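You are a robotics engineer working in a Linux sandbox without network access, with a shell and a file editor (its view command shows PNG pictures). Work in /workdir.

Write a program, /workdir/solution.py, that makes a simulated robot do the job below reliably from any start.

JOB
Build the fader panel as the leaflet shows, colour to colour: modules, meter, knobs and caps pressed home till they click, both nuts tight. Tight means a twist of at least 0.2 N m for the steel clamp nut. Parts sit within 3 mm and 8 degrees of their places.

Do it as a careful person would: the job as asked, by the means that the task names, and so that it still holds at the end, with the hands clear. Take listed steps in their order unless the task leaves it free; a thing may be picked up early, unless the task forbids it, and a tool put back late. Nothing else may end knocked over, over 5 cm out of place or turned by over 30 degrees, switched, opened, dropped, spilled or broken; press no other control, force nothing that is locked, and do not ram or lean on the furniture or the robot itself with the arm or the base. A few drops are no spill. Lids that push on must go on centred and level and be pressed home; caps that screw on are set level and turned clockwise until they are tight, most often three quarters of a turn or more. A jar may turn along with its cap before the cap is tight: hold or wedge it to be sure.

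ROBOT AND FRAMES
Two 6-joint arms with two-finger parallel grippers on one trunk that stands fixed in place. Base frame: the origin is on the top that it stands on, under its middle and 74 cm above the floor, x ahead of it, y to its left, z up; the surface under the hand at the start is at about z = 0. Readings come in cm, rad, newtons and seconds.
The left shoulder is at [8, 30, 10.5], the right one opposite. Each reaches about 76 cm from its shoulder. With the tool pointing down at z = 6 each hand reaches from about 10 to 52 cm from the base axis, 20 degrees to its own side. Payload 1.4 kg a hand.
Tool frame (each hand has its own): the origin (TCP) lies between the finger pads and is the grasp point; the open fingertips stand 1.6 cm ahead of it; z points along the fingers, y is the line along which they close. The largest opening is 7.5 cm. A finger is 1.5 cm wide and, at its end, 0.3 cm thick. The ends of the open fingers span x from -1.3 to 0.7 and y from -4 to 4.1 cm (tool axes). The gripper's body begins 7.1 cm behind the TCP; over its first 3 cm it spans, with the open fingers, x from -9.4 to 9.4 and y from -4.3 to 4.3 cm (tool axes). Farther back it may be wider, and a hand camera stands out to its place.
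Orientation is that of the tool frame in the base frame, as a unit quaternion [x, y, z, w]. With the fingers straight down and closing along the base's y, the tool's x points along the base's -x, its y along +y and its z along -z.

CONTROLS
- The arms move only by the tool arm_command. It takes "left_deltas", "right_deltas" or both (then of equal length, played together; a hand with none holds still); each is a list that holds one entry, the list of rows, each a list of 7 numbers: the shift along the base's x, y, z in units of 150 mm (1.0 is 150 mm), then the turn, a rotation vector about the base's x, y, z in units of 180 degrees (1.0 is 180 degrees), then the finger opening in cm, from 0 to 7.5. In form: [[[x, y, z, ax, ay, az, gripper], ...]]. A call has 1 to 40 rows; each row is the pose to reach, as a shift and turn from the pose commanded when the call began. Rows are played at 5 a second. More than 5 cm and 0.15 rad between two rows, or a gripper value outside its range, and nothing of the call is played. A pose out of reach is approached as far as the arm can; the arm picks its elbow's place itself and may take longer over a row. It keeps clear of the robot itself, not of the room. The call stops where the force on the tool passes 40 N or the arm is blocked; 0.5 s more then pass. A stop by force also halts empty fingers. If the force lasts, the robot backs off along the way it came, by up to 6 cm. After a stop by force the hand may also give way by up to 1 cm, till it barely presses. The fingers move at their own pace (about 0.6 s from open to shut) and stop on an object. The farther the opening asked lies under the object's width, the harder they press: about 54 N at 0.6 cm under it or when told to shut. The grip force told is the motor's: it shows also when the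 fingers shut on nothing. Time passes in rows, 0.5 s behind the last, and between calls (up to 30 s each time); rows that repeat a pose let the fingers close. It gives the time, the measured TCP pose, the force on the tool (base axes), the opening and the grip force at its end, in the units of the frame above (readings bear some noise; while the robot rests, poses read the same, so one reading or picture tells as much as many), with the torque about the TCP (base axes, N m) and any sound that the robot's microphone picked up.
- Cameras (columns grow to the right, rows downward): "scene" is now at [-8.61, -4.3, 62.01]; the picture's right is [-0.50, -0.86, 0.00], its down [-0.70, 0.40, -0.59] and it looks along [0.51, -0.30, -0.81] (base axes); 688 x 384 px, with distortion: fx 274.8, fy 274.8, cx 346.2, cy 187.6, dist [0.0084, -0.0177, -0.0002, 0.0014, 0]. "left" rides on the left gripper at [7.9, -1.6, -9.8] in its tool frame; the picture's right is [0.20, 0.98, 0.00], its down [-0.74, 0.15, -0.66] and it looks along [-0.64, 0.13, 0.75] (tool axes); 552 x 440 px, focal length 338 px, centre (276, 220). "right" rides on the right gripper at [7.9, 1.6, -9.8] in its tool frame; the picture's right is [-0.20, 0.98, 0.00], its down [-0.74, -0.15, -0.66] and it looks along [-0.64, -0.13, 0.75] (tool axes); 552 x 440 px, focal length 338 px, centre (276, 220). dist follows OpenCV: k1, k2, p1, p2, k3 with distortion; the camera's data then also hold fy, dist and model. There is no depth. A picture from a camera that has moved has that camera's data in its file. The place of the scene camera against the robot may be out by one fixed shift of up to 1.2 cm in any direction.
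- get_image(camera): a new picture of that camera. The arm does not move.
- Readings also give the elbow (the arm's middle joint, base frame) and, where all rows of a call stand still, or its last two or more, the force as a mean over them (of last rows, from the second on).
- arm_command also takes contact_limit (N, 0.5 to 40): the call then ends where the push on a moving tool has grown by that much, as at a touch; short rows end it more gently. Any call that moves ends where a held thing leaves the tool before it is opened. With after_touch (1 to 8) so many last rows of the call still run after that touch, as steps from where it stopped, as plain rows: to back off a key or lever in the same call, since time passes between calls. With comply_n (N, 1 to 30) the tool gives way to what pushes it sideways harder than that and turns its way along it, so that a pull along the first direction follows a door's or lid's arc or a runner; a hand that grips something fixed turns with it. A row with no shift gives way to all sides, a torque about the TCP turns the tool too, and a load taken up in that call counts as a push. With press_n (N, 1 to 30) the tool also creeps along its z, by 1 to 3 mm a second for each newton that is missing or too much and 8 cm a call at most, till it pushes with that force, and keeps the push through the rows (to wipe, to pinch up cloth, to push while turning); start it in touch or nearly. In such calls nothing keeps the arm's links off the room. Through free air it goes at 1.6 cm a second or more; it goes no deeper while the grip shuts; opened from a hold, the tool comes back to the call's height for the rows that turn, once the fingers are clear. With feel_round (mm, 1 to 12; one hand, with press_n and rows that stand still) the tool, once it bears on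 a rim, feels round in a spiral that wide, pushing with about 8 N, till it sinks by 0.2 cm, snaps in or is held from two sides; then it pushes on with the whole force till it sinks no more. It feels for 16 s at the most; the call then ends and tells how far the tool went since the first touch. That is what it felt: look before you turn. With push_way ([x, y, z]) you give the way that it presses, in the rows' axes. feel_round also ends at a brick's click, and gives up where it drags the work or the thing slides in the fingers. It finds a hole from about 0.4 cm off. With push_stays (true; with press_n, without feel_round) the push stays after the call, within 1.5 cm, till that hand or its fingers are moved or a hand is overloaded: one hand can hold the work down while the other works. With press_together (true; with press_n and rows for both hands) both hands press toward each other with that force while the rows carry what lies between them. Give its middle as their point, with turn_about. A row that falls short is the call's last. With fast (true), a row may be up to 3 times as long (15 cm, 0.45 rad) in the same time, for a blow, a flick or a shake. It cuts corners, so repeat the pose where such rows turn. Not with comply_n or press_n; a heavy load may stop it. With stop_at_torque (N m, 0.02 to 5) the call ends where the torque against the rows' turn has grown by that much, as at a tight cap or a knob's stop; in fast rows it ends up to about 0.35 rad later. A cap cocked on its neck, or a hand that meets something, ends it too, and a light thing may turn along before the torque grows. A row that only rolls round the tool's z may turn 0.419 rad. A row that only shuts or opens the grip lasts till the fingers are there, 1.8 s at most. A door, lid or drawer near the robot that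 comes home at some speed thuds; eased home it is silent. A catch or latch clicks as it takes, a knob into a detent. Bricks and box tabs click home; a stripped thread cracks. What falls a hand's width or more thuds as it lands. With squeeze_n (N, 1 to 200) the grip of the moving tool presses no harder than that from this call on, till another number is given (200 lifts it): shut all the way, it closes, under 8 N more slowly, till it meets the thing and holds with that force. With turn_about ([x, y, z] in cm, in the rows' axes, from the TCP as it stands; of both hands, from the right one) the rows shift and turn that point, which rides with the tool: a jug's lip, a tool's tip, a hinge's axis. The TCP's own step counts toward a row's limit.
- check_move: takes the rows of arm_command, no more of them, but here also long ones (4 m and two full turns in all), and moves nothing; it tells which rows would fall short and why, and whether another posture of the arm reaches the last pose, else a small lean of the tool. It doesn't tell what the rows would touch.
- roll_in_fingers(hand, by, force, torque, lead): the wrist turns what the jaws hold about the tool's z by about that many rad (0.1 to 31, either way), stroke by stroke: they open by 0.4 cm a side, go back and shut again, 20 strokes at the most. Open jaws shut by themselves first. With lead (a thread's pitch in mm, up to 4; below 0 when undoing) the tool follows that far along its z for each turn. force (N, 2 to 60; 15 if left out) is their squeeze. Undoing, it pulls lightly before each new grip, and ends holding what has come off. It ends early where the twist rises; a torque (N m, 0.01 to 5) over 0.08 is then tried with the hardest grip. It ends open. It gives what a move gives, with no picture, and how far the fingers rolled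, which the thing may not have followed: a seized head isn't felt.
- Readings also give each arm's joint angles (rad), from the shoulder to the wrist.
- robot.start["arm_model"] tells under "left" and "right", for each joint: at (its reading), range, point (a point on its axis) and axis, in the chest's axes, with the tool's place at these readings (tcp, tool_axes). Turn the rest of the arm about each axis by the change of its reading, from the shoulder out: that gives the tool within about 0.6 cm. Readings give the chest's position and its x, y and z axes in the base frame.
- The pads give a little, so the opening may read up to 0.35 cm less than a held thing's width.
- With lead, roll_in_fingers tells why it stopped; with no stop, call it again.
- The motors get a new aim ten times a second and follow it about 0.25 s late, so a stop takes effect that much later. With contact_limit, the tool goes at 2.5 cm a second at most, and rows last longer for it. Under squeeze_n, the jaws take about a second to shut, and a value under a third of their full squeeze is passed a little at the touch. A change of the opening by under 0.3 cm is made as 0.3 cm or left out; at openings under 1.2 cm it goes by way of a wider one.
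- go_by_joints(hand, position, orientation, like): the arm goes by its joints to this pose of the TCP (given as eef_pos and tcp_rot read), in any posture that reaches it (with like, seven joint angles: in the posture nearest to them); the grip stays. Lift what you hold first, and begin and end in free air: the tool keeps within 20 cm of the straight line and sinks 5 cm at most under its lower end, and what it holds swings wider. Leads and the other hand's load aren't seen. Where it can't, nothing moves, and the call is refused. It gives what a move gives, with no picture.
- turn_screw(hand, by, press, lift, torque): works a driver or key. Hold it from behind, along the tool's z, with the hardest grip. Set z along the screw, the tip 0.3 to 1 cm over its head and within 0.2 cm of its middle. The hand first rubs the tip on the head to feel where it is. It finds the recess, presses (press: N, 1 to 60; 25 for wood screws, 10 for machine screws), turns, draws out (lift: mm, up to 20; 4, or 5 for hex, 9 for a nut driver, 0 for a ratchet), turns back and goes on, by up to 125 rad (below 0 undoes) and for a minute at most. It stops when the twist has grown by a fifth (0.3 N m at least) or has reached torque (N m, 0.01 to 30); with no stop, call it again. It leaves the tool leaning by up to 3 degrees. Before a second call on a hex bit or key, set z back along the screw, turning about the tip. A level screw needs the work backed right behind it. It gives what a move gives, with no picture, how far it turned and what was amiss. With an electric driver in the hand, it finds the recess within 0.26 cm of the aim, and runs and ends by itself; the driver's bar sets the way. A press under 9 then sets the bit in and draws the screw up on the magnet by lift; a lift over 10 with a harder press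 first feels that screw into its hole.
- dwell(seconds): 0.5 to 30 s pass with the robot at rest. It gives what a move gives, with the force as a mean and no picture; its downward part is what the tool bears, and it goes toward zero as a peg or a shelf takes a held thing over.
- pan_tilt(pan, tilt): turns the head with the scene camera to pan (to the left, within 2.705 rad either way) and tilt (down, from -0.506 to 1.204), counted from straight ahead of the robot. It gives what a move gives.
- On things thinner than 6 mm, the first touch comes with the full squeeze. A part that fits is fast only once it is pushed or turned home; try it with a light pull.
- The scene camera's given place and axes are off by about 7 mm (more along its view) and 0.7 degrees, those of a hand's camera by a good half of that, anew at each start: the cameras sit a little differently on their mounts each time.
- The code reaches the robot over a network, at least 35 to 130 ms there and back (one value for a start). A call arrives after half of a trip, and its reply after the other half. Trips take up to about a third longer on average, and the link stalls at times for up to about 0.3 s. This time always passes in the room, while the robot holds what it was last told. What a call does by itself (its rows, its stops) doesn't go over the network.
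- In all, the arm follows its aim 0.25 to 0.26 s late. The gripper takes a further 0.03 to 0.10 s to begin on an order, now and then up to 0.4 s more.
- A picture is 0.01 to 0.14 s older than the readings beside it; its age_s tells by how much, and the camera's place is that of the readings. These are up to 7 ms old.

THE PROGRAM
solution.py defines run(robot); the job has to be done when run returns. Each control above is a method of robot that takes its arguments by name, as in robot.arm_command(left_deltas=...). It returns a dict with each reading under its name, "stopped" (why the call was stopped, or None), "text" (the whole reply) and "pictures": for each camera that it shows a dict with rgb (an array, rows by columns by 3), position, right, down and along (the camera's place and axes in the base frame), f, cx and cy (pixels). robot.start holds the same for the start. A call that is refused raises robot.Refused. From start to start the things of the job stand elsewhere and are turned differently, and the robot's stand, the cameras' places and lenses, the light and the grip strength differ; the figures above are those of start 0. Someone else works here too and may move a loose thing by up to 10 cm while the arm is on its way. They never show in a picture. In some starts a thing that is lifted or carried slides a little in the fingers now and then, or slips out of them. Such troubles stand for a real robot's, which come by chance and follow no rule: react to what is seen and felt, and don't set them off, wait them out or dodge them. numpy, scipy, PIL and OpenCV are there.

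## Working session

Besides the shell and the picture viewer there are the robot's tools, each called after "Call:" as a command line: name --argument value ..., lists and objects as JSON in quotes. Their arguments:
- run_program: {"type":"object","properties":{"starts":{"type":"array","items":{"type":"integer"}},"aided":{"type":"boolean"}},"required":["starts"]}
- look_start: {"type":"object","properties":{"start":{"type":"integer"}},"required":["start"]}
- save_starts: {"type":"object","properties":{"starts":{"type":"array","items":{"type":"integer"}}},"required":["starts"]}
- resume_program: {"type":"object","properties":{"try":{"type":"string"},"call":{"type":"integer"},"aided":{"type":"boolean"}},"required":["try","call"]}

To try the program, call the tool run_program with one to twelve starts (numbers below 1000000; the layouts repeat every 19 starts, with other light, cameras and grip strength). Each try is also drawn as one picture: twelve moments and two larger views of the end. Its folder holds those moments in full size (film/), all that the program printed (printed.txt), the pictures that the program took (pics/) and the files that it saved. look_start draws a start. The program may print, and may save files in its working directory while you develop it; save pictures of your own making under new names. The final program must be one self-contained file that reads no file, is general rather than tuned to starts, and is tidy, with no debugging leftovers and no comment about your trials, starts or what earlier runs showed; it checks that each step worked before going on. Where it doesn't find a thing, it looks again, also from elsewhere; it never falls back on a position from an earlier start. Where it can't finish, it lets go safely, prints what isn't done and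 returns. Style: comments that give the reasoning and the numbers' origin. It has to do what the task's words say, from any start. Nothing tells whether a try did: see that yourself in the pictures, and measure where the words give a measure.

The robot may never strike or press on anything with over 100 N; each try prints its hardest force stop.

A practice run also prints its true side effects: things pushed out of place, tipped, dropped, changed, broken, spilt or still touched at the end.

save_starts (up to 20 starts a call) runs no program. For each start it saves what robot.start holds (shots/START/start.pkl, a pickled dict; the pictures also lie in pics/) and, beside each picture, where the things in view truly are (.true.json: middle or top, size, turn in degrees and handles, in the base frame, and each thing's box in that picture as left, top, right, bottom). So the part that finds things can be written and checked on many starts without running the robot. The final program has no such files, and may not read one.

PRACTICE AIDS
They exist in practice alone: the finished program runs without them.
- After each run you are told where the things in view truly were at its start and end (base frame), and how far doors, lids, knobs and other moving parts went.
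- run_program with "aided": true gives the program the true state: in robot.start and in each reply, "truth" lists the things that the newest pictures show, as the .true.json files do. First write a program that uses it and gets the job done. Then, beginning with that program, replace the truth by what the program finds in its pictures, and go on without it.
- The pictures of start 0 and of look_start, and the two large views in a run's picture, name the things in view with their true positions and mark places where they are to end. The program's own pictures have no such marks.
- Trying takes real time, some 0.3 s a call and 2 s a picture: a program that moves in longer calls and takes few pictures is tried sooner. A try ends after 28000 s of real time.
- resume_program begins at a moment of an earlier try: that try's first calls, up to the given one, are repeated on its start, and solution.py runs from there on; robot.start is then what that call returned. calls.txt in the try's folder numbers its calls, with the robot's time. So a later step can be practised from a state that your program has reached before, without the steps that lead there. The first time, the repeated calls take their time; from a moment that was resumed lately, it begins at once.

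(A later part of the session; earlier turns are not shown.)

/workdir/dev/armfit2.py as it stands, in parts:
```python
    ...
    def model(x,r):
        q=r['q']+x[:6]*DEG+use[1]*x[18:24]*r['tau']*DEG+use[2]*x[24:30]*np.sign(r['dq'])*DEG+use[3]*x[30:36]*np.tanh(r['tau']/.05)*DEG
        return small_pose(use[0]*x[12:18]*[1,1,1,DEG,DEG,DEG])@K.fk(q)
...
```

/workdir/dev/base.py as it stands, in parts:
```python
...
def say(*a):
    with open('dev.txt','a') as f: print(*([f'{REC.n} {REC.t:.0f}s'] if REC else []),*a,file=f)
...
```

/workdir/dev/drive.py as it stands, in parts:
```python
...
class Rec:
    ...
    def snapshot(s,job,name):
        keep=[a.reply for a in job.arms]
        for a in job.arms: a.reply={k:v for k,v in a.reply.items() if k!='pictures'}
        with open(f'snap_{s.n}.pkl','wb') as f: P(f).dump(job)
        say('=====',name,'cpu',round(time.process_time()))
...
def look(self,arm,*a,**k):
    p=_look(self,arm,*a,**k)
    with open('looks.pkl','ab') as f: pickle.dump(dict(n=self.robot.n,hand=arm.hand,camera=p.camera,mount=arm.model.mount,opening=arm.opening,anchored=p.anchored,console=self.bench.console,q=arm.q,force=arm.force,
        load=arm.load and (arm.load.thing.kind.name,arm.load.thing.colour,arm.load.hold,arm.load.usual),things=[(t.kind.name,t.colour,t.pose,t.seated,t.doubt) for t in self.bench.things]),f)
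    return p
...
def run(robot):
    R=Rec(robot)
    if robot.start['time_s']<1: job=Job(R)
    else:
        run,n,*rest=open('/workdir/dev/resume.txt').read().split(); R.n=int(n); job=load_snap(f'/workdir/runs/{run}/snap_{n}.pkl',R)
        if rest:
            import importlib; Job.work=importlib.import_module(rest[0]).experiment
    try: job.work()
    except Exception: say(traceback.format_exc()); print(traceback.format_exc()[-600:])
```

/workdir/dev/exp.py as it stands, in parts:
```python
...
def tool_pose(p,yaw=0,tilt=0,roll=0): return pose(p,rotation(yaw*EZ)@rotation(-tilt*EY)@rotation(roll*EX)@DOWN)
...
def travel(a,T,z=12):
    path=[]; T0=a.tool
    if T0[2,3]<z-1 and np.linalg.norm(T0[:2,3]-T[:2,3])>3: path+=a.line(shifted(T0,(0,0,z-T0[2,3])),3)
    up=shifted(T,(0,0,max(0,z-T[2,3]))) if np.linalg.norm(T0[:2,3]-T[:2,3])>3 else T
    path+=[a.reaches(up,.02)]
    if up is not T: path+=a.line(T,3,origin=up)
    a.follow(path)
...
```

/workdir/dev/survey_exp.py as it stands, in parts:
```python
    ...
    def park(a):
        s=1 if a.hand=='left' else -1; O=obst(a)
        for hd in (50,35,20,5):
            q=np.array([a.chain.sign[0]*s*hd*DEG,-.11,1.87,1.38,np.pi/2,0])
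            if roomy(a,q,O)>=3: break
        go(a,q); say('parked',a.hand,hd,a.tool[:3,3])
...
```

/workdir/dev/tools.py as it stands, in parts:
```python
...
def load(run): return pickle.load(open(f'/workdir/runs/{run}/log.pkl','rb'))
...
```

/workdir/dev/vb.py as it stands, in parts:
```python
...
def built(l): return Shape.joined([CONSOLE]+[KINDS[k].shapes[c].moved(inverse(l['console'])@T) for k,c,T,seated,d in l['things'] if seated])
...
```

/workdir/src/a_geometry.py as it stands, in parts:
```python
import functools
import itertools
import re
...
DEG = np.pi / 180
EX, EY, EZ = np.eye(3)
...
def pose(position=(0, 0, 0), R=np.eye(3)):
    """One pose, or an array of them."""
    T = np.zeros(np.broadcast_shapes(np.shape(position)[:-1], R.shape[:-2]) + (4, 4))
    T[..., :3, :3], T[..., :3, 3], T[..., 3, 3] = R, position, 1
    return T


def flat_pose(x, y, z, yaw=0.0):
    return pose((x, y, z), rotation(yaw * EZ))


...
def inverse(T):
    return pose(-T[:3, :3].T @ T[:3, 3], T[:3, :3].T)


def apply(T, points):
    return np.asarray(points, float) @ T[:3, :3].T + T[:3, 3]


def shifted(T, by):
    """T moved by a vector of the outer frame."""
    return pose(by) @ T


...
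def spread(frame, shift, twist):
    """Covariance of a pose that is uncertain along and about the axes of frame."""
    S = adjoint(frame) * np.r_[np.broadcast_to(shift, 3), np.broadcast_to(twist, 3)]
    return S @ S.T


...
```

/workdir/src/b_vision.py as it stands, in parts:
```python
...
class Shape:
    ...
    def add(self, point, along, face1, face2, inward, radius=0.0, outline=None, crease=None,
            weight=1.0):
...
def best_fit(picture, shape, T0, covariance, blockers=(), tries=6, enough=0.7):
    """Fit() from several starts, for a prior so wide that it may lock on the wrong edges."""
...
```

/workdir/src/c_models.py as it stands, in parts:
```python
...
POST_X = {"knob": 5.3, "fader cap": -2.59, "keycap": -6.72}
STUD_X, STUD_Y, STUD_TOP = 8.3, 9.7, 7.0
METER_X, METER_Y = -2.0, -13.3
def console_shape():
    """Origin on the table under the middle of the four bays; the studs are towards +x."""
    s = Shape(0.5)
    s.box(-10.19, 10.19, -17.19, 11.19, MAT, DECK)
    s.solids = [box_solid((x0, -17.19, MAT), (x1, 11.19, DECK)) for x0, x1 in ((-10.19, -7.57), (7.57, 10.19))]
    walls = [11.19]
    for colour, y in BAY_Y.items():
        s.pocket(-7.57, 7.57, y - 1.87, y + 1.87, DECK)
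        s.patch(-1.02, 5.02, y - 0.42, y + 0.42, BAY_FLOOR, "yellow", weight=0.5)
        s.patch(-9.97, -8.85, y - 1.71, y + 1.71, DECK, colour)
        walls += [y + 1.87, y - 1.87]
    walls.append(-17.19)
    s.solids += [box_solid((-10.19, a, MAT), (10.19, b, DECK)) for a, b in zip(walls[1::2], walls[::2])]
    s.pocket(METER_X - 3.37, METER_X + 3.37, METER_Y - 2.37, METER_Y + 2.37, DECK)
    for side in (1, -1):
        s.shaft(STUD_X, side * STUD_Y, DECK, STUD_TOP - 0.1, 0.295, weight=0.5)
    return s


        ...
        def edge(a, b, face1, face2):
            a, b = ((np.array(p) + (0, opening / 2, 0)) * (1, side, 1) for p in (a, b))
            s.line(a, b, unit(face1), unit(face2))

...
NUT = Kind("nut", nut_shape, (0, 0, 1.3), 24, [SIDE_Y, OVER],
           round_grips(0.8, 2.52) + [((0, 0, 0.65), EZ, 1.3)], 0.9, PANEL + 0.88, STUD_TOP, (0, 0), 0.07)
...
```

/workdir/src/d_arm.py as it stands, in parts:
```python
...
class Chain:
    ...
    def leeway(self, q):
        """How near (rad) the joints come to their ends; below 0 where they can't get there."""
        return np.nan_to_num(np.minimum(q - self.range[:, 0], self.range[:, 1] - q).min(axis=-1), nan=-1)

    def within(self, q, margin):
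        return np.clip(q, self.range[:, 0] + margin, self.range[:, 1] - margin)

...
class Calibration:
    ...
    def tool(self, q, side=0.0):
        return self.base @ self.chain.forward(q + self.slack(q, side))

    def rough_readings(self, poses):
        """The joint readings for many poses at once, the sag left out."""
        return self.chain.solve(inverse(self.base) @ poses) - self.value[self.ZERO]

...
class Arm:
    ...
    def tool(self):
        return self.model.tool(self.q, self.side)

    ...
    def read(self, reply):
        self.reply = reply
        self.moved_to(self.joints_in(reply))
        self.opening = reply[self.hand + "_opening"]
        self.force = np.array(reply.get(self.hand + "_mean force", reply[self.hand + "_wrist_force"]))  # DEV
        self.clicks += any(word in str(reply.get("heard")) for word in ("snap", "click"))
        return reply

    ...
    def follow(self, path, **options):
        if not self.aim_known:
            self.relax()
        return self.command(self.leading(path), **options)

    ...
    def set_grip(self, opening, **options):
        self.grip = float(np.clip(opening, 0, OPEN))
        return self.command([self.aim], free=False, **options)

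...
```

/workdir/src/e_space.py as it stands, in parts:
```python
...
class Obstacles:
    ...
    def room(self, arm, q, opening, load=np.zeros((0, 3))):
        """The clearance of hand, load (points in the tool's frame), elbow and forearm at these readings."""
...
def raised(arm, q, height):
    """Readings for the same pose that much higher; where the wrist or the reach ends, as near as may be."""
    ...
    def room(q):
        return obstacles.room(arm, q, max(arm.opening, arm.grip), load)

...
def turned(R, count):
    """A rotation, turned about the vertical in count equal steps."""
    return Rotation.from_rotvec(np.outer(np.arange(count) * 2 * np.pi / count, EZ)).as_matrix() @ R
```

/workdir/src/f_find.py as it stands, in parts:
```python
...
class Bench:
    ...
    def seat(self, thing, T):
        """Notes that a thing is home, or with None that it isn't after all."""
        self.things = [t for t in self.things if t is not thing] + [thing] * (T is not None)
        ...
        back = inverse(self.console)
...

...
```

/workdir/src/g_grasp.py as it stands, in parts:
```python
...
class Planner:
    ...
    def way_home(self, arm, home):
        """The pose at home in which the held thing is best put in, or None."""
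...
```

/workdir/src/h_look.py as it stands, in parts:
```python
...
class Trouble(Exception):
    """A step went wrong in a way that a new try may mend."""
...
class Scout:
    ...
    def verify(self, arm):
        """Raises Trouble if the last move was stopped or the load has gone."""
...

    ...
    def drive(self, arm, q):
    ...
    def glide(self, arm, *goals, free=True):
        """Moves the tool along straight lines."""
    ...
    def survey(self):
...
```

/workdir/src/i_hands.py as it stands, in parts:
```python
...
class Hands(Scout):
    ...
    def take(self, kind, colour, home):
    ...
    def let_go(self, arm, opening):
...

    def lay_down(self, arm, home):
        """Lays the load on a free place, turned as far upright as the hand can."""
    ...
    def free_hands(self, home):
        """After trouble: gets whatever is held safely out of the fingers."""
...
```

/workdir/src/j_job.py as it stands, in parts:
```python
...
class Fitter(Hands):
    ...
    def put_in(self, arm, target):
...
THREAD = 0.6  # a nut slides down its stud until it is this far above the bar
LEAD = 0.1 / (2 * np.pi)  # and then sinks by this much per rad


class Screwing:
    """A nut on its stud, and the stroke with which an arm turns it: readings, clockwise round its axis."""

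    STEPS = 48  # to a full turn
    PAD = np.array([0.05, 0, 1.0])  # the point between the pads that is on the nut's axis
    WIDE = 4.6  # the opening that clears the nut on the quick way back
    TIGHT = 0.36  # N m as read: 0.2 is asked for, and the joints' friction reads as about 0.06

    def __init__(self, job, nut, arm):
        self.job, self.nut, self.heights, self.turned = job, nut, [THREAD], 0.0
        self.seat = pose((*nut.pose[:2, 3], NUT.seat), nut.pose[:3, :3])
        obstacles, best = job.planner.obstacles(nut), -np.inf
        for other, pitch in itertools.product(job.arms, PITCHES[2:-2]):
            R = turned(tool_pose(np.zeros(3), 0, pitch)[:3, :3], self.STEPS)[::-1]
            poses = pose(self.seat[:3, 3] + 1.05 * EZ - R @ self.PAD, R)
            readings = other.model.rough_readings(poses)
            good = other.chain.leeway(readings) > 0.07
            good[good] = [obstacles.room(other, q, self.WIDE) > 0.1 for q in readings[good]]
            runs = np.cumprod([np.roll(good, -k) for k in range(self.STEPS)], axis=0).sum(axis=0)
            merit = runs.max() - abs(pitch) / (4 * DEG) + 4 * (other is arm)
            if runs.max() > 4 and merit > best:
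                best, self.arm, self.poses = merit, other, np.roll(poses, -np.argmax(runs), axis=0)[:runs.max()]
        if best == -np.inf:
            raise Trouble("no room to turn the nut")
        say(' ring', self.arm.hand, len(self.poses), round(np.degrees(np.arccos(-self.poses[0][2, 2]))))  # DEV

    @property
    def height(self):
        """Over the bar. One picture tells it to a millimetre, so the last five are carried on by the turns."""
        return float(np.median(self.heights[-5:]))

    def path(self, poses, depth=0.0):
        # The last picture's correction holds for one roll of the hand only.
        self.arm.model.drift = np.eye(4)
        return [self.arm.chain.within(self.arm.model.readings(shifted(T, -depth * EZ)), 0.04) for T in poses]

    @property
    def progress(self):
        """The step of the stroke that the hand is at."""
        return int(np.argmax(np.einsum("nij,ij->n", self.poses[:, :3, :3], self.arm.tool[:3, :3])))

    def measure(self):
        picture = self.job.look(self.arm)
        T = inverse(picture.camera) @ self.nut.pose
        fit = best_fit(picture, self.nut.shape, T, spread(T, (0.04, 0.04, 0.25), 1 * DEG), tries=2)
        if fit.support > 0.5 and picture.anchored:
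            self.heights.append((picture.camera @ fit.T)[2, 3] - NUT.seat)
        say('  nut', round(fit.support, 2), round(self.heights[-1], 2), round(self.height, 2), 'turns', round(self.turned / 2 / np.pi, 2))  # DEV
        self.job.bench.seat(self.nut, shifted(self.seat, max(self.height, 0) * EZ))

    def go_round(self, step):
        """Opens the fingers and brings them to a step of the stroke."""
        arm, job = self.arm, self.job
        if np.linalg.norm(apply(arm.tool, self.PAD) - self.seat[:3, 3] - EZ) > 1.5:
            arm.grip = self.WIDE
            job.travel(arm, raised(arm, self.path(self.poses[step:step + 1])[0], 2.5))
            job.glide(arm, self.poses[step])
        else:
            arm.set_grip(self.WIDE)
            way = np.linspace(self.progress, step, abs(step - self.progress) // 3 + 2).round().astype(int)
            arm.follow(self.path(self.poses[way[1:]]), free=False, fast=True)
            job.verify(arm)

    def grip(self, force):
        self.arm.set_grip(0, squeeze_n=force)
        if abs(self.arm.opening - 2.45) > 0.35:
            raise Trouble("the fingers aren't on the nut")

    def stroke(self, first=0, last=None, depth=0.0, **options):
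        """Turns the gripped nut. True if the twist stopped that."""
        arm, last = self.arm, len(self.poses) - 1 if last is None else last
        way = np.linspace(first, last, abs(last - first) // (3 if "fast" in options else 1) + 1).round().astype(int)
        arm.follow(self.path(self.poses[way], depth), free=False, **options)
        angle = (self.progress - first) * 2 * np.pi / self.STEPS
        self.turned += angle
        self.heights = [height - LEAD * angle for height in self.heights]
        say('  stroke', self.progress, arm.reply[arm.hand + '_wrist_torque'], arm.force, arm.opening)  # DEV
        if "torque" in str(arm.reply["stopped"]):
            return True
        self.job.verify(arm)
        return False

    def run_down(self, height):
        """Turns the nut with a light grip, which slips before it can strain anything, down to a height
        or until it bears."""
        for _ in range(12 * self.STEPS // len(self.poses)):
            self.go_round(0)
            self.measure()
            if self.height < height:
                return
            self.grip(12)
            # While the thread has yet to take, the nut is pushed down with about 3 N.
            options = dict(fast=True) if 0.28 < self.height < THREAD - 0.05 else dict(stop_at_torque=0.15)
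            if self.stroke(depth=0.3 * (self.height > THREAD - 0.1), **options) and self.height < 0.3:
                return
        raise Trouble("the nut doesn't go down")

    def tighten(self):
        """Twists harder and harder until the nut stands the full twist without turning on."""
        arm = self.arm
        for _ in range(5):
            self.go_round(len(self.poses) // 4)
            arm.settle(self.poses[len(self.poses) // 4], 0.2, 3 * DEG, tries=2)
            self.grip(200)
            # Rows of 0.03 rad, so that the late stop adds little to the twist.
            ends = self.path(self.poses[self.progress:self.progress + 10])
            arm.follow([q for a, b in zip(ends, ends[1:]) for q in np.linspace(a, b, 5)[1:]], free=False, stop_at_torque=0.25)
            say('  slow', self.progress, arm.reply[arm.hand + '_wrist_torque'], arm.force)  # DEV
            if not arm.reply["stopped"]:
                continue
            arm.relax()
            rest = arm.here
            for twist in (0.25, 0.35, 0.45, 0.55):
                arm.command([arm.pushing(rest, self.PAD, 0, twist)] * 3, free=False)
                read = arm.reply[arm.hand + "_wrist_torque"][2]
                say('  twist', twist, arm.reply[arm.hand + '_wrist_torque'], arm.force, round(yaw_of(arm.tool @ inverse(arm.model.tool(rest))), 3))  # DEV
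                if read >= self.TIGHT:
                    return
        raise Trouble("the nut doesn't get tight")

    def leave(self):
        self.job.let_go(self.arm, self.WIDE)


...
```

```bash
cd /workdir && grep -v "look right" runs/027_start6/dev.txt | cut -c1-170 | sed -n 1,220p
```

```text
423 498s   nut 0.8 0.29 0.3 turns 3.17
425 504s   stroke 30 [0.02, -0.15, 0.03] [ 1.9 -2.1 -1.7] 2.37
428 508s   nut 0.71 0.23 0.23 turns 3.79
430 521s   stroke 31 [-0.04, -0.13, 0.05] [ 2.5 -0.5 -0.7] 2.37
433 524s   nut 0.76 0.17 0.17 turns 4.44
435 538s   stroke 31 [-0.01, -0.15, 0.09] [ 1.9 -1.1  0.3] 2.37
438 541s   nut 0.75 0.1 0.1 turns 5.08
444 548s   nut 0.75 0.32 0.31 turns 3.19
446 553s   stroke 30 [0.09, -0.17, 0.04] [2.4 0.7 1.7] 2.39
449 557s   nut 0.79 0.26 0.25 turns 3.81
451 569s   stroke 31 [0.05, -0.12, 0.07] [2.4 0.5 0.7] 2.37
454 573s   nut 0.73 0.19 0.18 turns 4.46
456 584s   stroke 31 [0.02, -0.12, 0.02] [2.5 2.5 0.2] 2.37
459 588s   nut 0.75 0.13 0.12 turns 5.1
462 591s ===== wound cpu 3
465 594s   nut 0.82 0.15 0.13 turns 5.1
467 596s step 1.0 0.131 0.103 [-0.13, 0.08, 0.08] [-2.  -2.9 -1.4] 2.32 [  8.  22. -30.  22.   1.  39.]
468 596s    in hand 0.89 [-0.14  0.01  0.78]
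469 596s step 2.0 0.262 0.233 [-0.16, 0.19, 0.05] [-2.5 -3.3  1.2] 2.32 [  6.  14. -19.  11.   2.  39.]
470 597s step 3.0 0.393 0.361 [-0.08, 0.22, 0.03] [-2.3 -3.5 -0.1] 2.32 [  1.  17. -25.  14.  -0.  41.]
471 598s step 4.0 0.524 0.512 [0.01, -0.02, 0.1] [-3.4 -3.7 -0.2] 2.32 [ -7.  14. -18.  10.  -0.  24.]
472 599s step 5.0 0.654 0.634 [0.22, 0.01, 0.06] [-3.2 -4.3 -0.1] 2.32 [ -1.  14. -18.   8.  -2.  30.]
473 600s step 6.0 0.785 0.772 [-0.08, 0.14, 0.06] [-4.1 -3.2 -1.3] 2.32 [ -8.  12. -18.   8.  -0.  24.]
474 600s step 7.0 0.916 0.894 [-0.18, 0.15, 0.04] [-2.6 -2.9  0.4] 2.32 [ -8.  16. -23.  11.  -8.  33.]
475 601s step 8.0 1.047 1.031 [0.02, 0.08, 0.07] [-3.2 -4.   0.3] 2.32 [ -9.  11. -17.   6.  11.  26.]
476 602s step 9.0 1.178 1.154 [-0.07, 0.17, 0.08] [-4.8 -4.3  0.9] 2.32 [-10.  15. -22.   9.  12.  33.]
477 602s    in hand 0.82 [-0.16  0.01  0.8 ]
478 603s step 10.0 1.309 1.288 [0.05, -0.12, 0.03] [-5.6 -4.1  0.9] 2.32 [-10.   6.  -7.  -4.   2.  30.]
479 604s step 11.0 1.44 1.421 [-0.11, 0.2, 0.07] [-3.3 -2.1  0.2] 2.32 [ -8.  12. -16. -34.   3.  30.]
480 604s step 12.0 1.571 1.55 [0.2, -0.14, 0.06] [-6.3 -4.8  0.2] 2.32 [ -8.   9. -10.   1.  14.  32.]
481 605s step 13.0 1.702 1.688 [-0.06, 0.25, 0.06] [-2.6 -1.4  0.6] 2.32 [ -8.  -4. -25. -27.  15.  24.]
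482 606s step 14.0 1.833 1.814 [0.24, 0.0, 0.06] [-6.2 -3.8  0.4] 2.32 [-10.   8. -11.   0.  15.  28.]
483 607s step 15.0 1.963 1.95 [-0.11, 0.19, 0.08] [4.2 4.8 2.3] 2.32 [ -8. -27.   6. -26.  16.  24.]
484 608s step 16.0 2.094 2.083 [0.2, -0.09, 0.1] [-3.  -1.5 -7.3] 2.32 [ -9. -30. -23. -28.  16.  21.]
485 609s step 17.0 2.225 2.197 [0.0, 0.18, 0.04] [4.  4.4 2. ] 2.32 [-11. -31.  13. -28.  17.  36.]
486 609s    in hand 0.87 [-0.16  0.01  0.8 ]
487 610s step 18.0 2.356 2.328 [0.18, -0.13, 0.04] [3.8 3.7 1.3] 2.32 [-11. -32.  14. -29.  18.  36.]
488 611s step 19.0 2.487 2.472 [0.23, -0.12, 0.08] [ 0.6 -0.2 -0.1] 2.32 [-10. -22.  -2. -15.  16.  24.]
489 612s step 20.0 2.618 2.585 [0.33, -0.12, 0.06] [3.3 3.3 1. ] 2.32 [-13. -35.  22. -32.  17.  39.]
490 612s step 21.0 2.749 2.726 [0.02, 0.13, 0.08] [4.  2.7 0.8] 2.32 [-12. -27.   5. -21.  16.  30.]
491 613s step 22.0 2.88 2.847 [0.27, -0.2, 0.04] [1.3 3.  0.6] 2.32 [-12. -37.  24. -35.  18.  40.]
492 614s step 23.0 3.011 2.977 [0.4, -0.19, 0.03] [2.6 2.3 0.3] 2.32 [-12. -37.  22. -30.  17.  41.]
493 614s step 24.0 3.142 3.111 [0.19, -0.02, 0.08] [3.4 3.2 0.8] 2.32 [-12. -30.  12. -21.  15.  37.]
494 615s step 25.0 3.272 3.238 [0.26, -0.23, 0.06] [2.2 2.3 0.6] 2.3 [-12. -32.  14. -22.  17.  41.]
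495 615s    in hand 0.88 [-0.11  0.03  0.72]
496 616s step 26.0 3.403 3.37 [0.26, -0.21, 0.04] [ 2.8  2.9 -0.2] 2.3 [-13. -33.  16. -22.  16.  40.]
497 617s step 27.0 3.534 3.508 [-0.06, 0.17, 0.07] [3.8 3.5 0.5] 2.3 [-11. -30.  10. -17.  16.  35.]
498 618s step 28.0 3.665 3.638 [0.0, 0.05, 0.07] [2.7 3.4 0.3] 2.3 [ -3. -30.  11. -17.  16.  35.]
499 618s step 29.0 3.796 3.765 [0.24, -0.21, 0.08] [ 2.   0.9 -1.2] 2.3 [  4. -26.   4.  -8.  18.  39.]
500 619s step 30.0 3.927 3.913 [0.11, 0.06, 0.03] [ 4.8  3.7 -0.1] 2.3 [  3. -23.   0.  32.  16.  21.]
503 624s   nut 0.77 0.14 0.14 turns 5.1
505 626s step 1.0 0.131 0.12 [0.17, -0.28, 0.06] [-3.4 -4.9  0.2] 2.3 [ 10.  22. -20.  13. -13.  29.]
506 626s    in hand 0.87 [-0.27  0.01  1.08]
507 626s step 2.0 0.262 0.244 [-0.14, -0.08, 0.06] [-2.2 -4.  -0.8] 2.3 [ 10.  26. -28.  18. -13.  37.]
508 627s step 3.0 0.393 0.373 [0.08, 0.26, 0.04] [-1.2 -3.9  0.5] 2.3 [  9.  30. -32.  20. -13.  38.]
509 628s step 4.0 0.524 0.509 [0.21, 0.04, 0.04] [-1.7 -4.7  0.2] 2.3 [  6.  22. -23.  12. -18.  30.]
510 629s step 5.0 0.654 0.644 [-0.23, 0.04, 0.02] [-2.9 -2.7  0.2] 2.3 [ -8.  21. -18.   6. -18.  26.]
511 630s step 6.0 0.785 0.768 [-0.07, -0.23, 0.07] [-4.9 -4.2 -0.5] 2.3 [ -7.  21. -21.   6. -14.  34.]
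512 630s step 7.0 0.916 0.904 [0.09, -0.4, 0.04] [-6.5 -5.2 -0.7] 2.3 [ -7.  16. -11.  -2. -14.  29.]
513 631s step 8.0 1.047 1.03 [-0.18, 0.08, 0.06] [-4.9 -3.6 -0.9] 2.3 [ -7.  18. -17. -18. -14.  34.]
514 632s step 9.0 1.178 1.17 [-0.08, 0.12, 0.05] [-3.5 -3.3  0.2] 2.3 [ -8.  20. -20.   3. -12.  24.]
515 632s    in hand 0.83 [-0.2   0.04  0.99]
516 633s step 10.0 1.309 1.295 [-0.14, 0.03, 0.05] [-5.1 -2.8  0.8] 2.3 [ -8.  22. -23.   3.  -9.  30.]
517 634s step 11.0 1.44 1.424 [0.11, 0.05, 0.07] [-4.5 -4.6 -0.5] 2.3 [ -8.  15. -13.  -6.  -2.  32.]
518 634s step 12.0 1.571 1.555 [-0.16, 0.02, 0.1] [-6.5 -3.5 -0.7] 2.3 [ -8.  19. -17. -39.   3.  32.]
519 635s step 13.0 1.702 1.685 [0.12, -0.15, 0.06] [-7.6 -4.9  0.5] 2.3 [-10.   9.  -4. -50.  -0.  30.]
520 636s step 14.0 1.833 1.816 [-0.17, 0.16, 0.07] [2.6 2.7 2.3] 2.3 [ -9. -30.  21. -44.   4.  32.]
521 637s step 15.0 1.963 1.943 [0.19, 0.21, 0.07] [4.4 3.2 1.8] 2.3 [-10. -27.  20. -41.  14.  34.]
522 638s step 16.0 2.094 2.072 [0.36, 0.03, 0.05] [3.2 1.8 1.8] 2.3 [-11. -31.  25. -43.  16.  35.]
523 638s step 17.0 2.225 2.206 [0.18, 0.14, 0.05] [3.8 4.2 2.7] 2.3 [-11. -30.  20. -41.  15.  32.]
524 638s    in hand 0.79 [-0.28  0.02  1.08]
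525 639s step 18.0 2.356 2.334 [-0.02, 0.16, 0.07] [3.6 4.5 2.2] 2.3 [-12. -27.  17. -37.  17.  34.]
526 640s step 19.0 2.487 2.464 [0.1, -0.14, 0.1] [1.5 4.3 0.4] 2.3 [-12. -28.  17. -36.  17.  35.]
527 641s step 20.0 2.618 2.59 [0.13, -0.04, 0.1] [2.4 4.  2.1] 2.3 [-14. -26.  17. -33.  17.  38.]
528 641s step 21.0 2.749 2.715 [-0.25, 0.21, 0.15] [5.1 5.6 1.6] 2.3 [-14. -33.  26. -41.  18.  44.]
529 642s step 22.0 2.88 2.843 [0.17, 0.17, 0.13] [3.7 3.6 1.5] 2.3 [-14. -35.  28. -40.  20.  47.]
530 643s step 23.0 3.011 2.972 [0.21, 0.01, 0.2] [3.6 3.1 1.7] 2.3 [-14. -35.  29. -40.  19.  48.]
531 644s step 23.5 3.076 3.045 [-0.01, 0.09, 0.25] [3.5 3.6 1.6] 2.3 [-15. -32.  24. -37.  19.  40.]
532 644s step 24.0 3.142 3.105 [-0.03, 0.12, 0.31] [4.9 4.  1.4] 2.3 [-14. -30.  24. -33.  17.  46.]
533 644s    in hand 0.92 [-0.25  0.02  1.05]
534 645s step 24.5 3.207 3.168 [-0.07, 0.11, 0.32] [3.6 3.  1.7] 2.3 [-15. -33.  26. -33.  19.  48.]
535 645s    in hand 0.91 [-0.22  0.03  1.02]
536 646s step 25.0 3.272 3.232 [-0.09, 0.07, 0.31] [4.1 4.1 1.5] 2.3 [-14. -32.  24. -32.  19.  50.]
537 646s    in hand 0.87 [-0.24  0.02  1.04]
538 647s step 25.5 3.338 3.299 [-0.12, 0.08, 0.31] [2.1 3.2 1.9] 2.3 [-14. -29.  21. -28.  19.  49.]
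539 647s    in hand 0.87 [-0.22  0.03  1.02]
540 648s step 26.0 3.403 3.358 [0.02, -0.07, 0.37] [1.9 2.7 1.6] 2.3 [-14. -30.  21. -26.  19.  56.]
541 648s    in hand 0.86 [-0.2   0.03  0.99]
542 648s step 26.5 3.469 3.425 [-0.17, 0.19, 0.37] [3.7 4.2 1.5] 2.3 [-15. -29.  18. -23.  18.  53.]
543 648s    in hand 0.82 [-0.23  0.02  1.03]
544 649s step 27.0 3.534 3.485 [0.25, -0.21, 0.35] [2.7 2.5 0.7] 2.3 [-15. -33.  25. -28.  16.  59.]
545 649s    in hand 0.79 [-0.22  0.02  1.02]
546 650s step 27.5 3.6 3.555 [0.01, -0.13, 0.31] [0.8 3.1 0.1] 2.3 [-15. -27.  16. -18.  18.  54.]
547 650s    in hand 0.85 [-0.24  0.02  1.03]
548 651s step 28.0 3.665 3.616 [-0.07, -0.11, 0.42] [2.3 3.7 0.4] 2.3 [-15. -28.  18.  -1.  18.  58.]
549 651s    in hand 0.78 [-0.2   0.02  1.  ]
550 652s relaxed 2.659 [-0.01, -0.08, -0.05]
556 662s   nut 0.76 0.11 0.11 turns 5.08
558 664s step 1.0 0.131 0.121 [-0.13, 0.04, 0.08] [-2.2 -0.7 -1.8] 2.32 [ -3.  16. -22.  16.  -5.  29.]
559 664s    in hand 0.82 [ 0.16 -0.    0.81]
560 665s step 2.0 0.262 0.246 [0.13, -0.11, 0.08] [-2.8 -1.8 -2.6] 2.3 [  2.  11. -16.  12.  19.  35.]
561 666s step 3.0 0.393 0.379 [0.27, -0.24, 0.06] [-4.2 -2.  -2.8] 2.3 [ -1.  10. -14.   9.  19.  32.]
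562 667s step 4.0 0.524 0.513 [-0.05, -0.07, 0.06] [-3.5  1.  -2.5] 2.3 [ -9.  10. -16.  11.  19.  29.]
563 668s step 5.0 0.654 0.638 [0.1, 0.05, 0.07] [-3.2  0.1 -2.3] 2.3 [-11.   9. -12.   9.  18.  33.]
564 668s step 6.0 0.785 0.767 [0.05, -0.09, 0.08] [-3.3 -0.4 -2.5] 2.3 [-10.  10. -14.  12.  18.  35.]
565 669s step 7.0 0.916 0.898 [0.13, -0.06, 0.08] [-3.8  0.4 -2.2] 2.3 [-10.   9. -15.  12.  18.  36.]
566 670s step 8.0 1.047 1.028 [0.08, 0.14, 0.04] [-3.3  0.1 -1.5] 2.3 [-11.  10. -15.  13.  18.  36.]
567 671s step 9.0 1.178 1.162 [0.12, 0.17, 0.07] [-2.7 -0.8 -1.9] 2.3 [-10.  12. -16.  15.  17.  34.]
568 671s    in hand 0.91 [ 0.17 -0.01  0.88]
569 672s step 10.0 1.309 1.287 [0.06, 0.23, 0.07] [-2.3  0.4 -2.7] 2.3 [-10.  14. -18.  20.  16.  39.]
570 672s step 11.0 1.44 1.422 [0.06, 0.02, 0.07] [-3.1  0.5 -1. ] 2.3 [-10.  14. -19.  19.  15.  35.]
571 673s step 12.0 1.571 1.556 [0.07, -0.17, 0.07] [-3.4 -0.9 -2.5] 2.3 [-10.  11. -17.  18.  15.  32.]
572 674s step 13.0 1.702 1.687 [0.09, 0.07, 0.08] [-3.7 -0.1 -2.2] 2.3 [ -9.  13. -19.  21.  15.  33.]
573 674s step 14.0 1.833 1.816 [0.13, -0.2, 0.06] [-4.8  0.  -3.2] 2.3 [ -9.  13. -19.  21.  14.  35.]
574 675s step 15.0 1.963 1.949 [-0.06, 0.16, 0.08] [-0.5  1.2 -4. ] 2.3 [ -9.  -4. -22.  26.  14.  33.]
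575 676s step 16.0 2.094 2.075 [0.03, -0.18, 0.06] [-0.8  0.4 -8.8] 2.3 [-10. -28. -21.  24.  -0.  37.]
576 677s step 17.0 2.225 2.21 [-0.03, -0.13, 0.08] [-0.9  0.7 -8.1] 2.3 [ -8. -31. -17.  21.  -0.  34.]
577 677s    in hand 0.9 [ 0.18 -0.01  0.88]
578 678s step 18.0 2.356 2.341 [-0.08, 0.2, 0.09] [ 6.7  0.7 -1.2] 2.3 [-10. -25.   4.  27.  -0.  33.]
579 678s step 19.0 2.487 2.483 [-0.17, 0.08, 0.07] [ 5.2  2.8 -0.8] 2.3 [ -8. -23.  -0.  31.  -2.  23.]
580 679s step 20.0 2.618 2.607 [-0.05, -0.21, 0.07] [ 3.   0.1 -1.2] 2.3 [ -8. -27.   5.  24. -12.  30.]
581 680s step 21.0 2.749 2.738 [-0.19, 0.16, 0.09] [6.1 0.9 0.1] 2.3 [ -7. -25.  -0.  30. -13.  31.]
582 681s step 22.0 2.88 2.861 [-0.06, -0.2, 0.05] [ 3.7  1.4 -1.6] 2.3 [ -7. -28.   7.  24. -13.  39.]
583 682s step 23.0 3.011 2.994 [0.09, -0.23, 0.07] [ 3.6  0.7 -1.3] 2.3 [ -6. -33.  12.  20. -12.  38.]
584 682s step 24.0 3.142 3.123 [-0.07, -0.01, 0.1] [ 2.8  0.5 -0.3] 2.3 [ -7. -32.  10. -12. -13.  39.]
585 683s step 25.0 3.272 3.249 [0.09, -0.39, 0.13] [ 2.3 -0.1 -2.2] 2.3 [ -5. -37.  17.  15. -13.  45.]
586 683s    in hand 0.86 [ 0.24 -0.    0.8 ]
587 684s step 26.0 3.403 3.385 [0.08, 0.01, 0.12] [ 2.6  0.6 -1.2] 2.3 [ -4. -37.  15. -16. -13.  41.]
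588 685s step 27.0 3.534 3.506 [0.22, -0.34, 0.14] [ 3.3 -0.9 -2.1] 2.3 [  4. -35.  14.  -2. -18.  47.]
589 686s step 28.0 3.665 3.644 [0.11, -0.02, 0.11] [ 3.4 -1.2 -0.2] 2.3 [  2. -35.  12. -15. -21.  40.]
590 686s step 29.0 3.796 3.775 [0.03, -0.38, 0.12] [ 2.9 -1.4 -2.4] 2.3 [  3. -35.  12.  15. -21.  40.]
591 687s step 30.0 3.927 3.913 [-0.04, 0.28, 0.13] [ 3.1 -0.8 -0.8] 2.3 [  6. -32.   8. -16. -19.  36.]
594 691s   nut 0.8 0.11 0.11 turns 5.08
596 693s step 1.0 0.131 0.113 [-0.01, -0.11, 0.13] [-2.9 -2.9  0.2] 2.3 [  3.  23. -15.  11. -13.  29.]
597 693s    in hand 0.87 [-0.12  0.01  1.32]
598 694s step 2.0 0.262 0.237 [-0.16, -0.06, 0.14] [-2.4 -1.5  0.2] 2.3 [  5.  23. -15.   8. -13.  38.]
599 695s step 3.0 0.393 0.372 [0.13, 0.22, 0.13] [-1.3 -2.4  1. ] 2.3 [  4.  19. -10.   4. -13.  32.]
600 696s step 4.0 0.524 0.492 [0.1, 0.3, 0.12] [-3.3 -2.9  1.7] 2.3 [ -1.  21. -13. -30. -17.  40.]
601 697s step 5.0 0.654 0.628 [-0.19, -0.1, 0.17] [-2.4 -0.2 -0.5] 2.3 [ -9.  19. -10.   2. -17.  37.]
602 698s step 5.5 0.72 0.699 [-0.01, -0.05, 0.18] [-5.1 -1.  -0.6] 2.3 [-10.  19.  -9. -32. -17.  30.]
603 698s step 6.0 0.785 0.763 [-0.14, 0.03, 0.19] [-5. -1.  1.] 2.3 [ -8.  18. -11. -33. -17.  33.]
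604 699s step 6.5 0.851 0.825 [-0.12, 0.15, 0.19] [-3.8  0.2  1. ] 2.3 [ -9.  21. -12. -31. -17.  36.]
605 700s step 7.0 0.916 0.89 [-0.13, 0.07, 0.23] [-4.7 -0.9  0.3] 2.3 [-10.  22. -15. -29. -15.  36.]
606 701s step 7.5 0.982 0.955 [0.02, -0.17, 0.2] [-4.6 -1.5  0.3] 2.3 [-10.  22. -15. -11. -15.  36.]
607 702s step 8.0 1.047 1.021 [-0.13, 0.07, 0.21] [-4.1 -1.6  0.8] 2.3 [-10.  24. -17. -28. -14.  36.]
608 702s step 8.5 1.113 1.088 [-0.09, -0.29, 0.22] [-5.3 -0.8 -0.6] 2.3 [ -9.  21. -12. -12. -14.  35.]
609 703s step 9.0 1.178 1.151 [-0.26, -0.13, 0.22] [-5.1  0.   0.8] 2.3 [ -8.  22. -15. -29. -13.  39.]
610 703s    in hand 0.89 [-0.14  0.    1.36]
611 704s step 9.5 1.244 1.217 [-0.02, -0.02, 0.22] [-4.5 -1.3  0.9] 2.3 [ -9.  17.  -9. -34. -13.  37.]
612 705s step 10.0 1.309 1.278 [-0.11, -0.31, 0.24] [-6.3 -0.5  0.3] 2.3 [ -8.  21. -11. -32. -11.  42.]
613 705s step 10.5 1.374 1.344 [-0.11, 0.16, 0.26] [-4.3  0.   0.2] 2.32 [ -8.  22. -13. -31. -10.  42.]
614 705s    in hand 0.88 [-0.13  0.    1.34]
615 706s step 11.0 1.44 1.409 [0.16, -0.15, 0.26] [-5.5 -0.4  0.9] 2.3 [-10.  19. -10. -34.  -2.  40.]
616 706s    in hand 0.87 [-0.11  0.    1.3 ]
617 707s step 11.5 1.505 1.471 [0.15, -0.07, 0.29] [-5.7 -1.5  0.5] 2.32 [-10.  17.  -7. -37.  -2.  44.]
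618 707s    in hand 0.88 [-0.13 -0.    1.33]
619 708s step 12.0 1.571 1.536 [0.02, 0.14, 0.31] [-3.8 -1.4  2.4] 2.32 [-10.  20.   1. -34.   2.  44.]
620 708s    in hand 0.91 [-0.13  0.    1.33]
621 709s step 12.5 1.636 1.602 [0.14, -0.13, 0.31] [-4.8 -2.   0. ] 2.32 [-10.  16.  -8. -35.  -2.  43.]
622 709s    in hand 0.85 [-0.11  0.01  1.3 ]
623 710s step 13.0 1.702 1.656 [-0.11, 0.09, 0.3] [0.6 0.5 7.6] 2.32 [-13.  20.  15. -31. -13.  52.]
624 710s    in hand 0.87 [-0.15 -0.01  1.36]
625 711s step 13.5 1.767 1.725 [-0.1, -0.23, 0.37] [-5.8 -0.8  0.1] 2.32 [-11.  19. -11. -32. -11.  50.]
626 711s    in hand 0.84 [-0.09  0.02  1.26]
627 711s step 14.0 1.833 1.784 [-0.13, 0.14, 0.38] [-3.2 -0.1  2.4] 2.32 [-12.  22.  -1. -29. -11.  56.]
628 711s    in hand 0.87 [-0.13  0.01  1.33]
629 712s step 14.5 1.898 1.85 [-0.14, -0.19, 0.4] [-6.1 -0.4 -0.3] 2.32 [-13.  19.  -9. -33.  -9.  55.]
630 712s    in hand 0.9 [-0.13  0.01  1.33]
631 713s step 15.0 1.963 1.91 [-0.11, 0.0, 0.41] [2.2 1.  5.9] 2.32 [-14.  18.  17. -32.  -2.  59.]
632 713s    in hand 0.85 [-0.13  0.01  1.32]
633 714s relaxed -1.915 [-0.1, -0.07, 0.09]
639 722s   nut 0.79 0.12 0.14 turns 5.1
641 724s step 1.0 0.131 0.066 [0.04, -0.04, 0.47] [-1.8 -4.5 -0.6] 2.48 [  3.  27. -31.  21.  -0.  74.]
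642 724s    in hand 0.84 [-0.09  0.01  0.93]
643 725s step 1.5 0.196 0.142 [0.08, -0.02, 0.41] [-2.3 -3.1 -1.7] 2.46 [  2.  26. -26.  16.  -0.  62.]
644 725s    in hand 0.86 [-0.06  0.01  0.97]
645 726s step 2.0 0.262 0.22 [0.03, 0.0, 0.29] [-3.5 -2.2 -1.1] 2.46 [  0.  22. -22.  13.  -0.  48.]
646 726s    in hand 0.82 [0.01 0.01 0.97]
647 727s step 2.5 0.327 0.295 [0.02, -0.03, 0.18] [-3.  -2.9 -1.7] 2.42 [-10.  19. -19.  12.   1.  38.]
648 728s step 3.0 0.393 0.365 [-0.01, 0.03, 0.05] [-4.2 -1.6 -1.4] 2.37 [-11.  20. -19.  13.   4.  33.]
649 728s step 3.5 0.458 0.436 [0.07, -0.07, 0.11] [-4.3 -1.8 -2.5] 2.32 [-12.  17. -13.  10.  14.  26.]
650 729s step 4.0 0.524 0.473 [0.04, -0.11, 0.41] [-4.3 -3.9 -1.4] 2.3 [-14.  18. -17.   9.   2.  53.]
651 729s    in hand 0.87 [0.3  0.02 0.94]
652 730s step 4.5 0.589 0.504 [0.11, -0.01, 0.72] [-4.5 -3.5 -1.2] 2.3 [-16.  26. -27.  15.  16.  85.]
653 730s    in hand 0.89 [0.31 0.01 0.97]
654 731s step 5.0 0.654 0.555 [0.09, -0.02, 0.81] [-4.5 -3.2 -1.7] 2.3 [-16.  27. -29.  14.  14. 100.]
655 731s    in hand 0.84 [0.32 0.01 0.98]
656 732s step 5.5 0.72 0.618 [0.09, 0.03, 0.81] [-4.8 -3.7 -1.1] 2.3 [-17.  26. -27.  13.  12. 101.]
657 732s    in hand 0.89 [0.34 0.   0.96]
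658 732s step 6.0 0.785 0.68 [0.06, 0.03, 0.83] [-3.1 -3.6 -2. ] 2.32 [-19.  26. -29.  15.  11. 103.]
659 732s    in hand 0.85 [0.35 0.   0.94]
660 733s step 6.5 0.851 0.742 [0.06, 0.09, 0.84] [-3.4 -2.6 -1.9] 2.32 [-19.  30. -33.  20.  11. 106.]
661 733s    in hand 0.85 [ 0.34 -0.    0.98]
662 734s step 7.0 0.916 0.807 [0.03, 0.08, 0.87] [-3.6 -1.7 -1.1] 2.32 [-20.  19. -19.   8.   9. 105.]
663 734s    in hand 0.86 [0.39 0.01 0.93]
664 735s step 7.5 0.982 0.874 [-0.03, -0.01, 0.78] [-4.  -2.5 -0.7] 2.37 [-22.  16. -14.   7.   2. 102.]
665 735s    in hand 0.81 [0.46 0.02 0.88]
666 736s step 8.0 1.047 0.945 [-0.05, -0.01, 0.74] [-3.6 -2.2  0.6] 2.39 [-22.  14.  -9.   5.   2.  97.]
667 736s    in hand 0.88 [0.51 0.02 0.91]
668 737s step 8.5 1.113 1.021 [-0.08, 0.0, 0.62] [-3.8 -2.6 -1.9] 2.42 [-22.  19. -18.   7.   2.  86.]
669 737s    in hand 0.86 [0.61 0.01 0.89]
670 738s step 9.0 1.178 1.091 [-0.09, 0.03, 0.58] [-3.9 -2.3 -0.8] 2.44 [-21.  21. -19.  23.  14.  82.]
671 738s    in hand 0.89 [0.63 0.   0.96]
672 739s    ! arm_command stopped in row 1 (right hand): the held thing left the tool; the commanded pose is now the measured one []
672 739s step 9.5 1.244 1.225 [0.01, -0.02, 0.0] [-0.4 -0.4  0.2] 0.0 [0. 0. 0. 0. 0. 0.]
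673 740s    ! go_by_joints stopped (right hand): the held thing left the tool; the commanded pose is now the measured one ['stopped (right hand): the held thing left the 
673 740s relaxed -1.224 [-0.03, 0.0, -0.02]
```

```bash
cd /workdir
python - <<'E'
import re
s=open('src/j_job.py').read()
a=s.index('class Screwing:')
s=s[:a]+'''class Screwing:
    """A nut on its stud, and the stroke with which an arm turns it: tool poses, clockwise round its axis."""

    STEPS = 48  # to a full turn
    PAD = np.array([0.05, 0, 1.0])  # the point between the pads that is on the nut's axis
    WIDE = 4.6  # the opening that clears the nut on the quick way back
    # N m as read. The joints' friction adds up to 0.1 to the 0.2 that is asked for; the grip slips at 0.8.
    SNUG, TIGHT = 0.28, 0.48

    def __init__(self, job, nut, arm):
        self.job, self.nut, self.heights = job, nut, [THREAD]
        self.seat = pose((*nut.pose[:2, 3], NUT.seat), nut.pose[:3, :3])
        obstacles, best = job.planner.obstacles(nut), -np.inf
        for other, pitch in itertools.product(job.arms, PITCHES[2:-2]):
            R = turned(tool_pose(np.zeros(3), 0, pitch)[:3, :3], self.STEPS)[::-1]
            # The fingertips pass 4 mm over the bar.
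            poses = pose(self.seat[:3, 3] + 0.88 * EZ - R @ self.PAD, R)
            readings = other.model.rough_readings(poses)
            good = other.chain.leeway(readings) > 0.07
            good[good] = [obstacles.room(other, q, self.WIDE) > 0.1 for q in readings[good]]
            runs = np.cumprod([np.roll(good, -k) for k in range(self.STEPS)], axis=0).sum(axis=0)
            merit = runs.max() - abs(pitch) / (4 * DEG) + 4 * (other is arm)
            if runs.max() > 4 and merit > best:
                best, self.arm, self.poses = merit, other, np.roll(poses, -np.argmax(runs), axis=0)[:runs.max()]
        if best == -np.inf:
            raise Trouble("there is no room to turn the nut")
        say(' ring', self.arm.hand, len(self.poses), round(np.degrees(np.arccos(-self.poses[0][2, 2]))))  # DEV

    @property
    def height(self):
        """Over the bar. One picture tells it to a millimetre, so the last five are carried on by the turns."""
        return float(np.median(self.heights[-5:]))

    def path(self, steps, depth=0.0):
        """The readings at these steps of the stroke, which may be fractions."""
        # The last picture's correction holds for one roll of the hand only.
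        self.arm.model.drift = np.eye(4)
        poses = [pose(self.seat[:3, 3]) @ turn(-2 * np.pi * step / self.STEPS * EZ)
                 @ shifted(self.poses[0], -self.seat[:3, 3] - depth * EZ) for step in steps]
        return [self.arm.chain.within(self.arm.model.readings(T), 0.04) for T in poses]

    def take_hold(self, force):
        """Brings the open fingers to the stroke's beginning, measures the nut's height and grips it."""
        arm, job = self.arm, self.job
        if np.linalg.norm(apply(arm.tool, self.PAD) - self.seat[:3, 3] - EZ) > 1.5:
            arm.grip = self.WIDE
            job.travel(arm, raised(arm, self.path([0])[0], 2.5))
            job.glide(arm, self.poses[0])
        else:
            arm.set_grip(self.WIDE)
            step = np.argmax(np.einsum("nij,ij->n", self.poses[:, :3, :3], arm.tool[:3, :3]))
            arm.follow(self.path(np.linspace(step, 0, step // 3 + 2)[1:]), free=False, fast=True)
            job.verify(arm)
        picture = job.look(arm)
        T = inverse(picture.camera) @ self.nut.pose
        fit = best_fit(picture, self.nut.shape, T, spread(T, (0.04, 0.04, 0.25), 1 * DEG), tries=2)
        if fit.support > 0.5 and picture.anchored:
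            self.heights.append((picture.camera @ fit.T)[2, 3] - NUT.seat)
        say('  nut', round(fit.support, 2), round(self.heights[-1], 2), round(self.height, 2), apply(arm.model.mount @ fit.T, (0, 0, 0.75)))  # DEV
        job.bench.seat(self.nut, shifted(self.seat, max(self.height, 0) * EZ))
        arm.set_grip(0, squeeze_n=force)
        if abs(arm.opening - 2.45) > 0.35:
            raise Trouble("the fingers aren't on the nut")

    def turn(self, first, last, depth=0.0, **options):
        """Turns the gripped nut from one step to another. Returns the clockwise twist that it then bears."""
        arm = self.arm
        rows = int(np.ceil(abs(last - first) / (3 if options.get("fast") else 1)))
        arm.follow(self.path(np.linspace(first, last, rows + 1)[1:], depth), free=False, **options)
        say('  turn', round(last, 1), arm.reply[arm.hand + '_wrist_torque'], arm.force, arm.opening)  # DEV
        self.job.verify(arm)
        self.heights = [height - PITCH * (last - first) / self.STEPS for height in self.heights]
        return arm.reply[arm.hand + "_wrist_torque"][2]

    def run_down(self):
        """Spins the nut to two turns above the bar with a light grip, which slips before it can strain the thread."""
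        for _ in range(9 * self.STEPS // len(self.poses)):
            if self.height < 0.22:
                return
            self.take_hold(12)
            # While the thread has yet to take, the nut is turned slowly and pushed down with about 3 N.
            starting = self.height > THREAD - 0.06
            self.turn(0, len(self.poses) - 1, 0.15 * (self.height > THREAD - 0.1), fast=not starting)
        raise Trouble("the nut doesn't go down")

    def tighten(self, limit):
        """Turns the nut with the hardest grip, in steps that get shorter as the twist grows, until it bears limit."""
        for _ in range(5 * self.STEPS // len(self.poses)):
            self.take_hold(200)
            at, step = 0.0, 0.5
            while at + step <= len(self.poses) - 1:
                twist, at = self.turn(at, at + step), at + step
                if twist >= limit:
                    if self.height > 0.25:
                        raise Trouble("the nut jams above the bar")
                    self.heights = [0.0] * 5
                    return
                step = 0.5 if twist > 0.3 else 1 if twist > 0.14 else min(2 * step, 4)
        raise Trouble("the nut doesn't get tight")

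    def screw(self, limit=None):
        """Runs the nut down and, given a twist, tightens it; then the hand leaves."""
        for left in (3, 2, 1, 0):
            try:
                self.run_down()
                if limit:
                    self.tighten(limit)
                return
            except Trouble as trouble:
                say('TROUBLE', trouble)  # DEV
                if not left:
                    raise
            finally:
                self.job.let_go(self.arm, self.WIDE)


# ---------------------------------------------------------------------------
# The job.
# ---------------------------------------------------------------------------


class Job(Fitter):
    def __init__(self, robot):
        super().__init__(robot)
        self.done, self.nuts, self.tight = set(), [], False

    def install(self, kind, colour, home):
        """Fetches a part and puts it in; one that lies badly is first laid down better. False if that fails."""
        troubles = 0
        for _ in range(12):
            try:
                arm = self.take(kind, colour, home)
                target = self.planner.way_home(arm, home) if arm.load.origin.direct else None
                if target is None:
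                    self.lay_down(arm, home)
                    continue
                thing = self.put_in(arm, target)
            except Trouble as trouble:
                say('TROUBLE', trouble)  # DEV
                self.free_hands(home)
                troubles += 1
                if troubles == 5:
                    break
                continue
            if kind is NUT:
                self.nuts.append(Screwing(self, thing, arm))
                self.robot.snapshot(self, 'screw')  # DEV
                self.nuts[-1].screw(Screwing.SNUG if len(self.nuts) == 2 else None)
            return True
        return False

    def work(self):
        if self.bench is None:  # DEV
            self.survey()
        for step in STEPS:
            # A part that fails gets another turn after the others of its step.
            for part in step * 2:
                kind, colour, x, y = part
                if part not in self.done:
                    self.robot.snapshot(self, f'{colour} {kind.name}')  # DEV
                    if self.install(kind, colour, self.bench.console @ flat_pose(x, y, kind.seat)):
                        self.done.add(part)
            if not self.done.issuperset(step):
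                raise Trouble("the leaflet's next step can't be begun")
            if len(self.nuts) == 2 and not self.tight:
                # Only now that both are down: one nut alone would lever the bar up over the modules' edge.
                for nut in self.nuts:
                    nut.screw(Screwing.TIGHT)
                self.tight = True

    def withdraw(self):
        """Leaves both hands empty and clear of the work."""
        if self.bench:
            self.free_hands(self.bench.console)
            for arm in self.arms * 2:
                if not arm.parked:
                    with contextlib.suppress(Trouble):
                        self.park(arm)

    def undone(self):
        names = [f"{colour or ''} {kind.name}".strip() for step in STEPS for kind, colour, *place in step
                 if (kind, colour, *place) not in self.done]
        return names + ["tightening the nuts"] * (not self.tight)


def run(robot):
    job = Job(robot)
    try:
        job.work()
    except (Trouble, robot.Refused) as trouble:
        print("Stopped:", trouble)
    finally:
        job.withdraw()
    print("Not done: " + ", ".join(job.undone()) if job.undone() else "The panel is built.")
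'''
s=s.replace("LEAD = 0.1 / (2 * np.pi)  # and then sinks by this much per rad","PITCH = 0.1  # and then sinks by this much with each turn")
open('src/j_job.py','w').write(s)
s=open('src/a_geometry.py').read()
s=s.replace("import functools\n","import contextlib\nimport functools\n",1); open('src/a_geometry.py','w').write(s)
s=open('src/c_models.py').read()
s=s.replace("STUD_X, STUD_Y, STUD_TOP = 8.3, 9.7, 7.0","STUD_X, STUD_Y, STUD_TOP = 8.3, 9.7, 7.12").replace("STUD_TOP - 0.1, 0.295","STUD_TOP - 0.2, 0.295"); open('src/c_models.py','w').write(s)
s=open('dev/drive.py').read()
s=s.replace("""    try: job.work()
    except Exception: say(traceback.format_exc()); print(traceback.format_exc()[-600:])""","""    try:
        try: job.work()
        except Trouble as t: say('STOPPED',t,traceback.format_exc()); print('STOPPED',t)
        job.withdraw()
        say('UNDONE',job.undone(),'cpu',round(time.process_time())); print('UNDONE',job.undone())
    except Exception: say(traceback.format_exc()); print(traceback.format_exc()[-600:])""")
open('dev/drive.py','w').write(s)
E
echo "015_start6 252" > dev/resume.txt; python -c "
import sys; sys.path[:0]=['dev','src']
import drive"
```

```text
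(no output)
```

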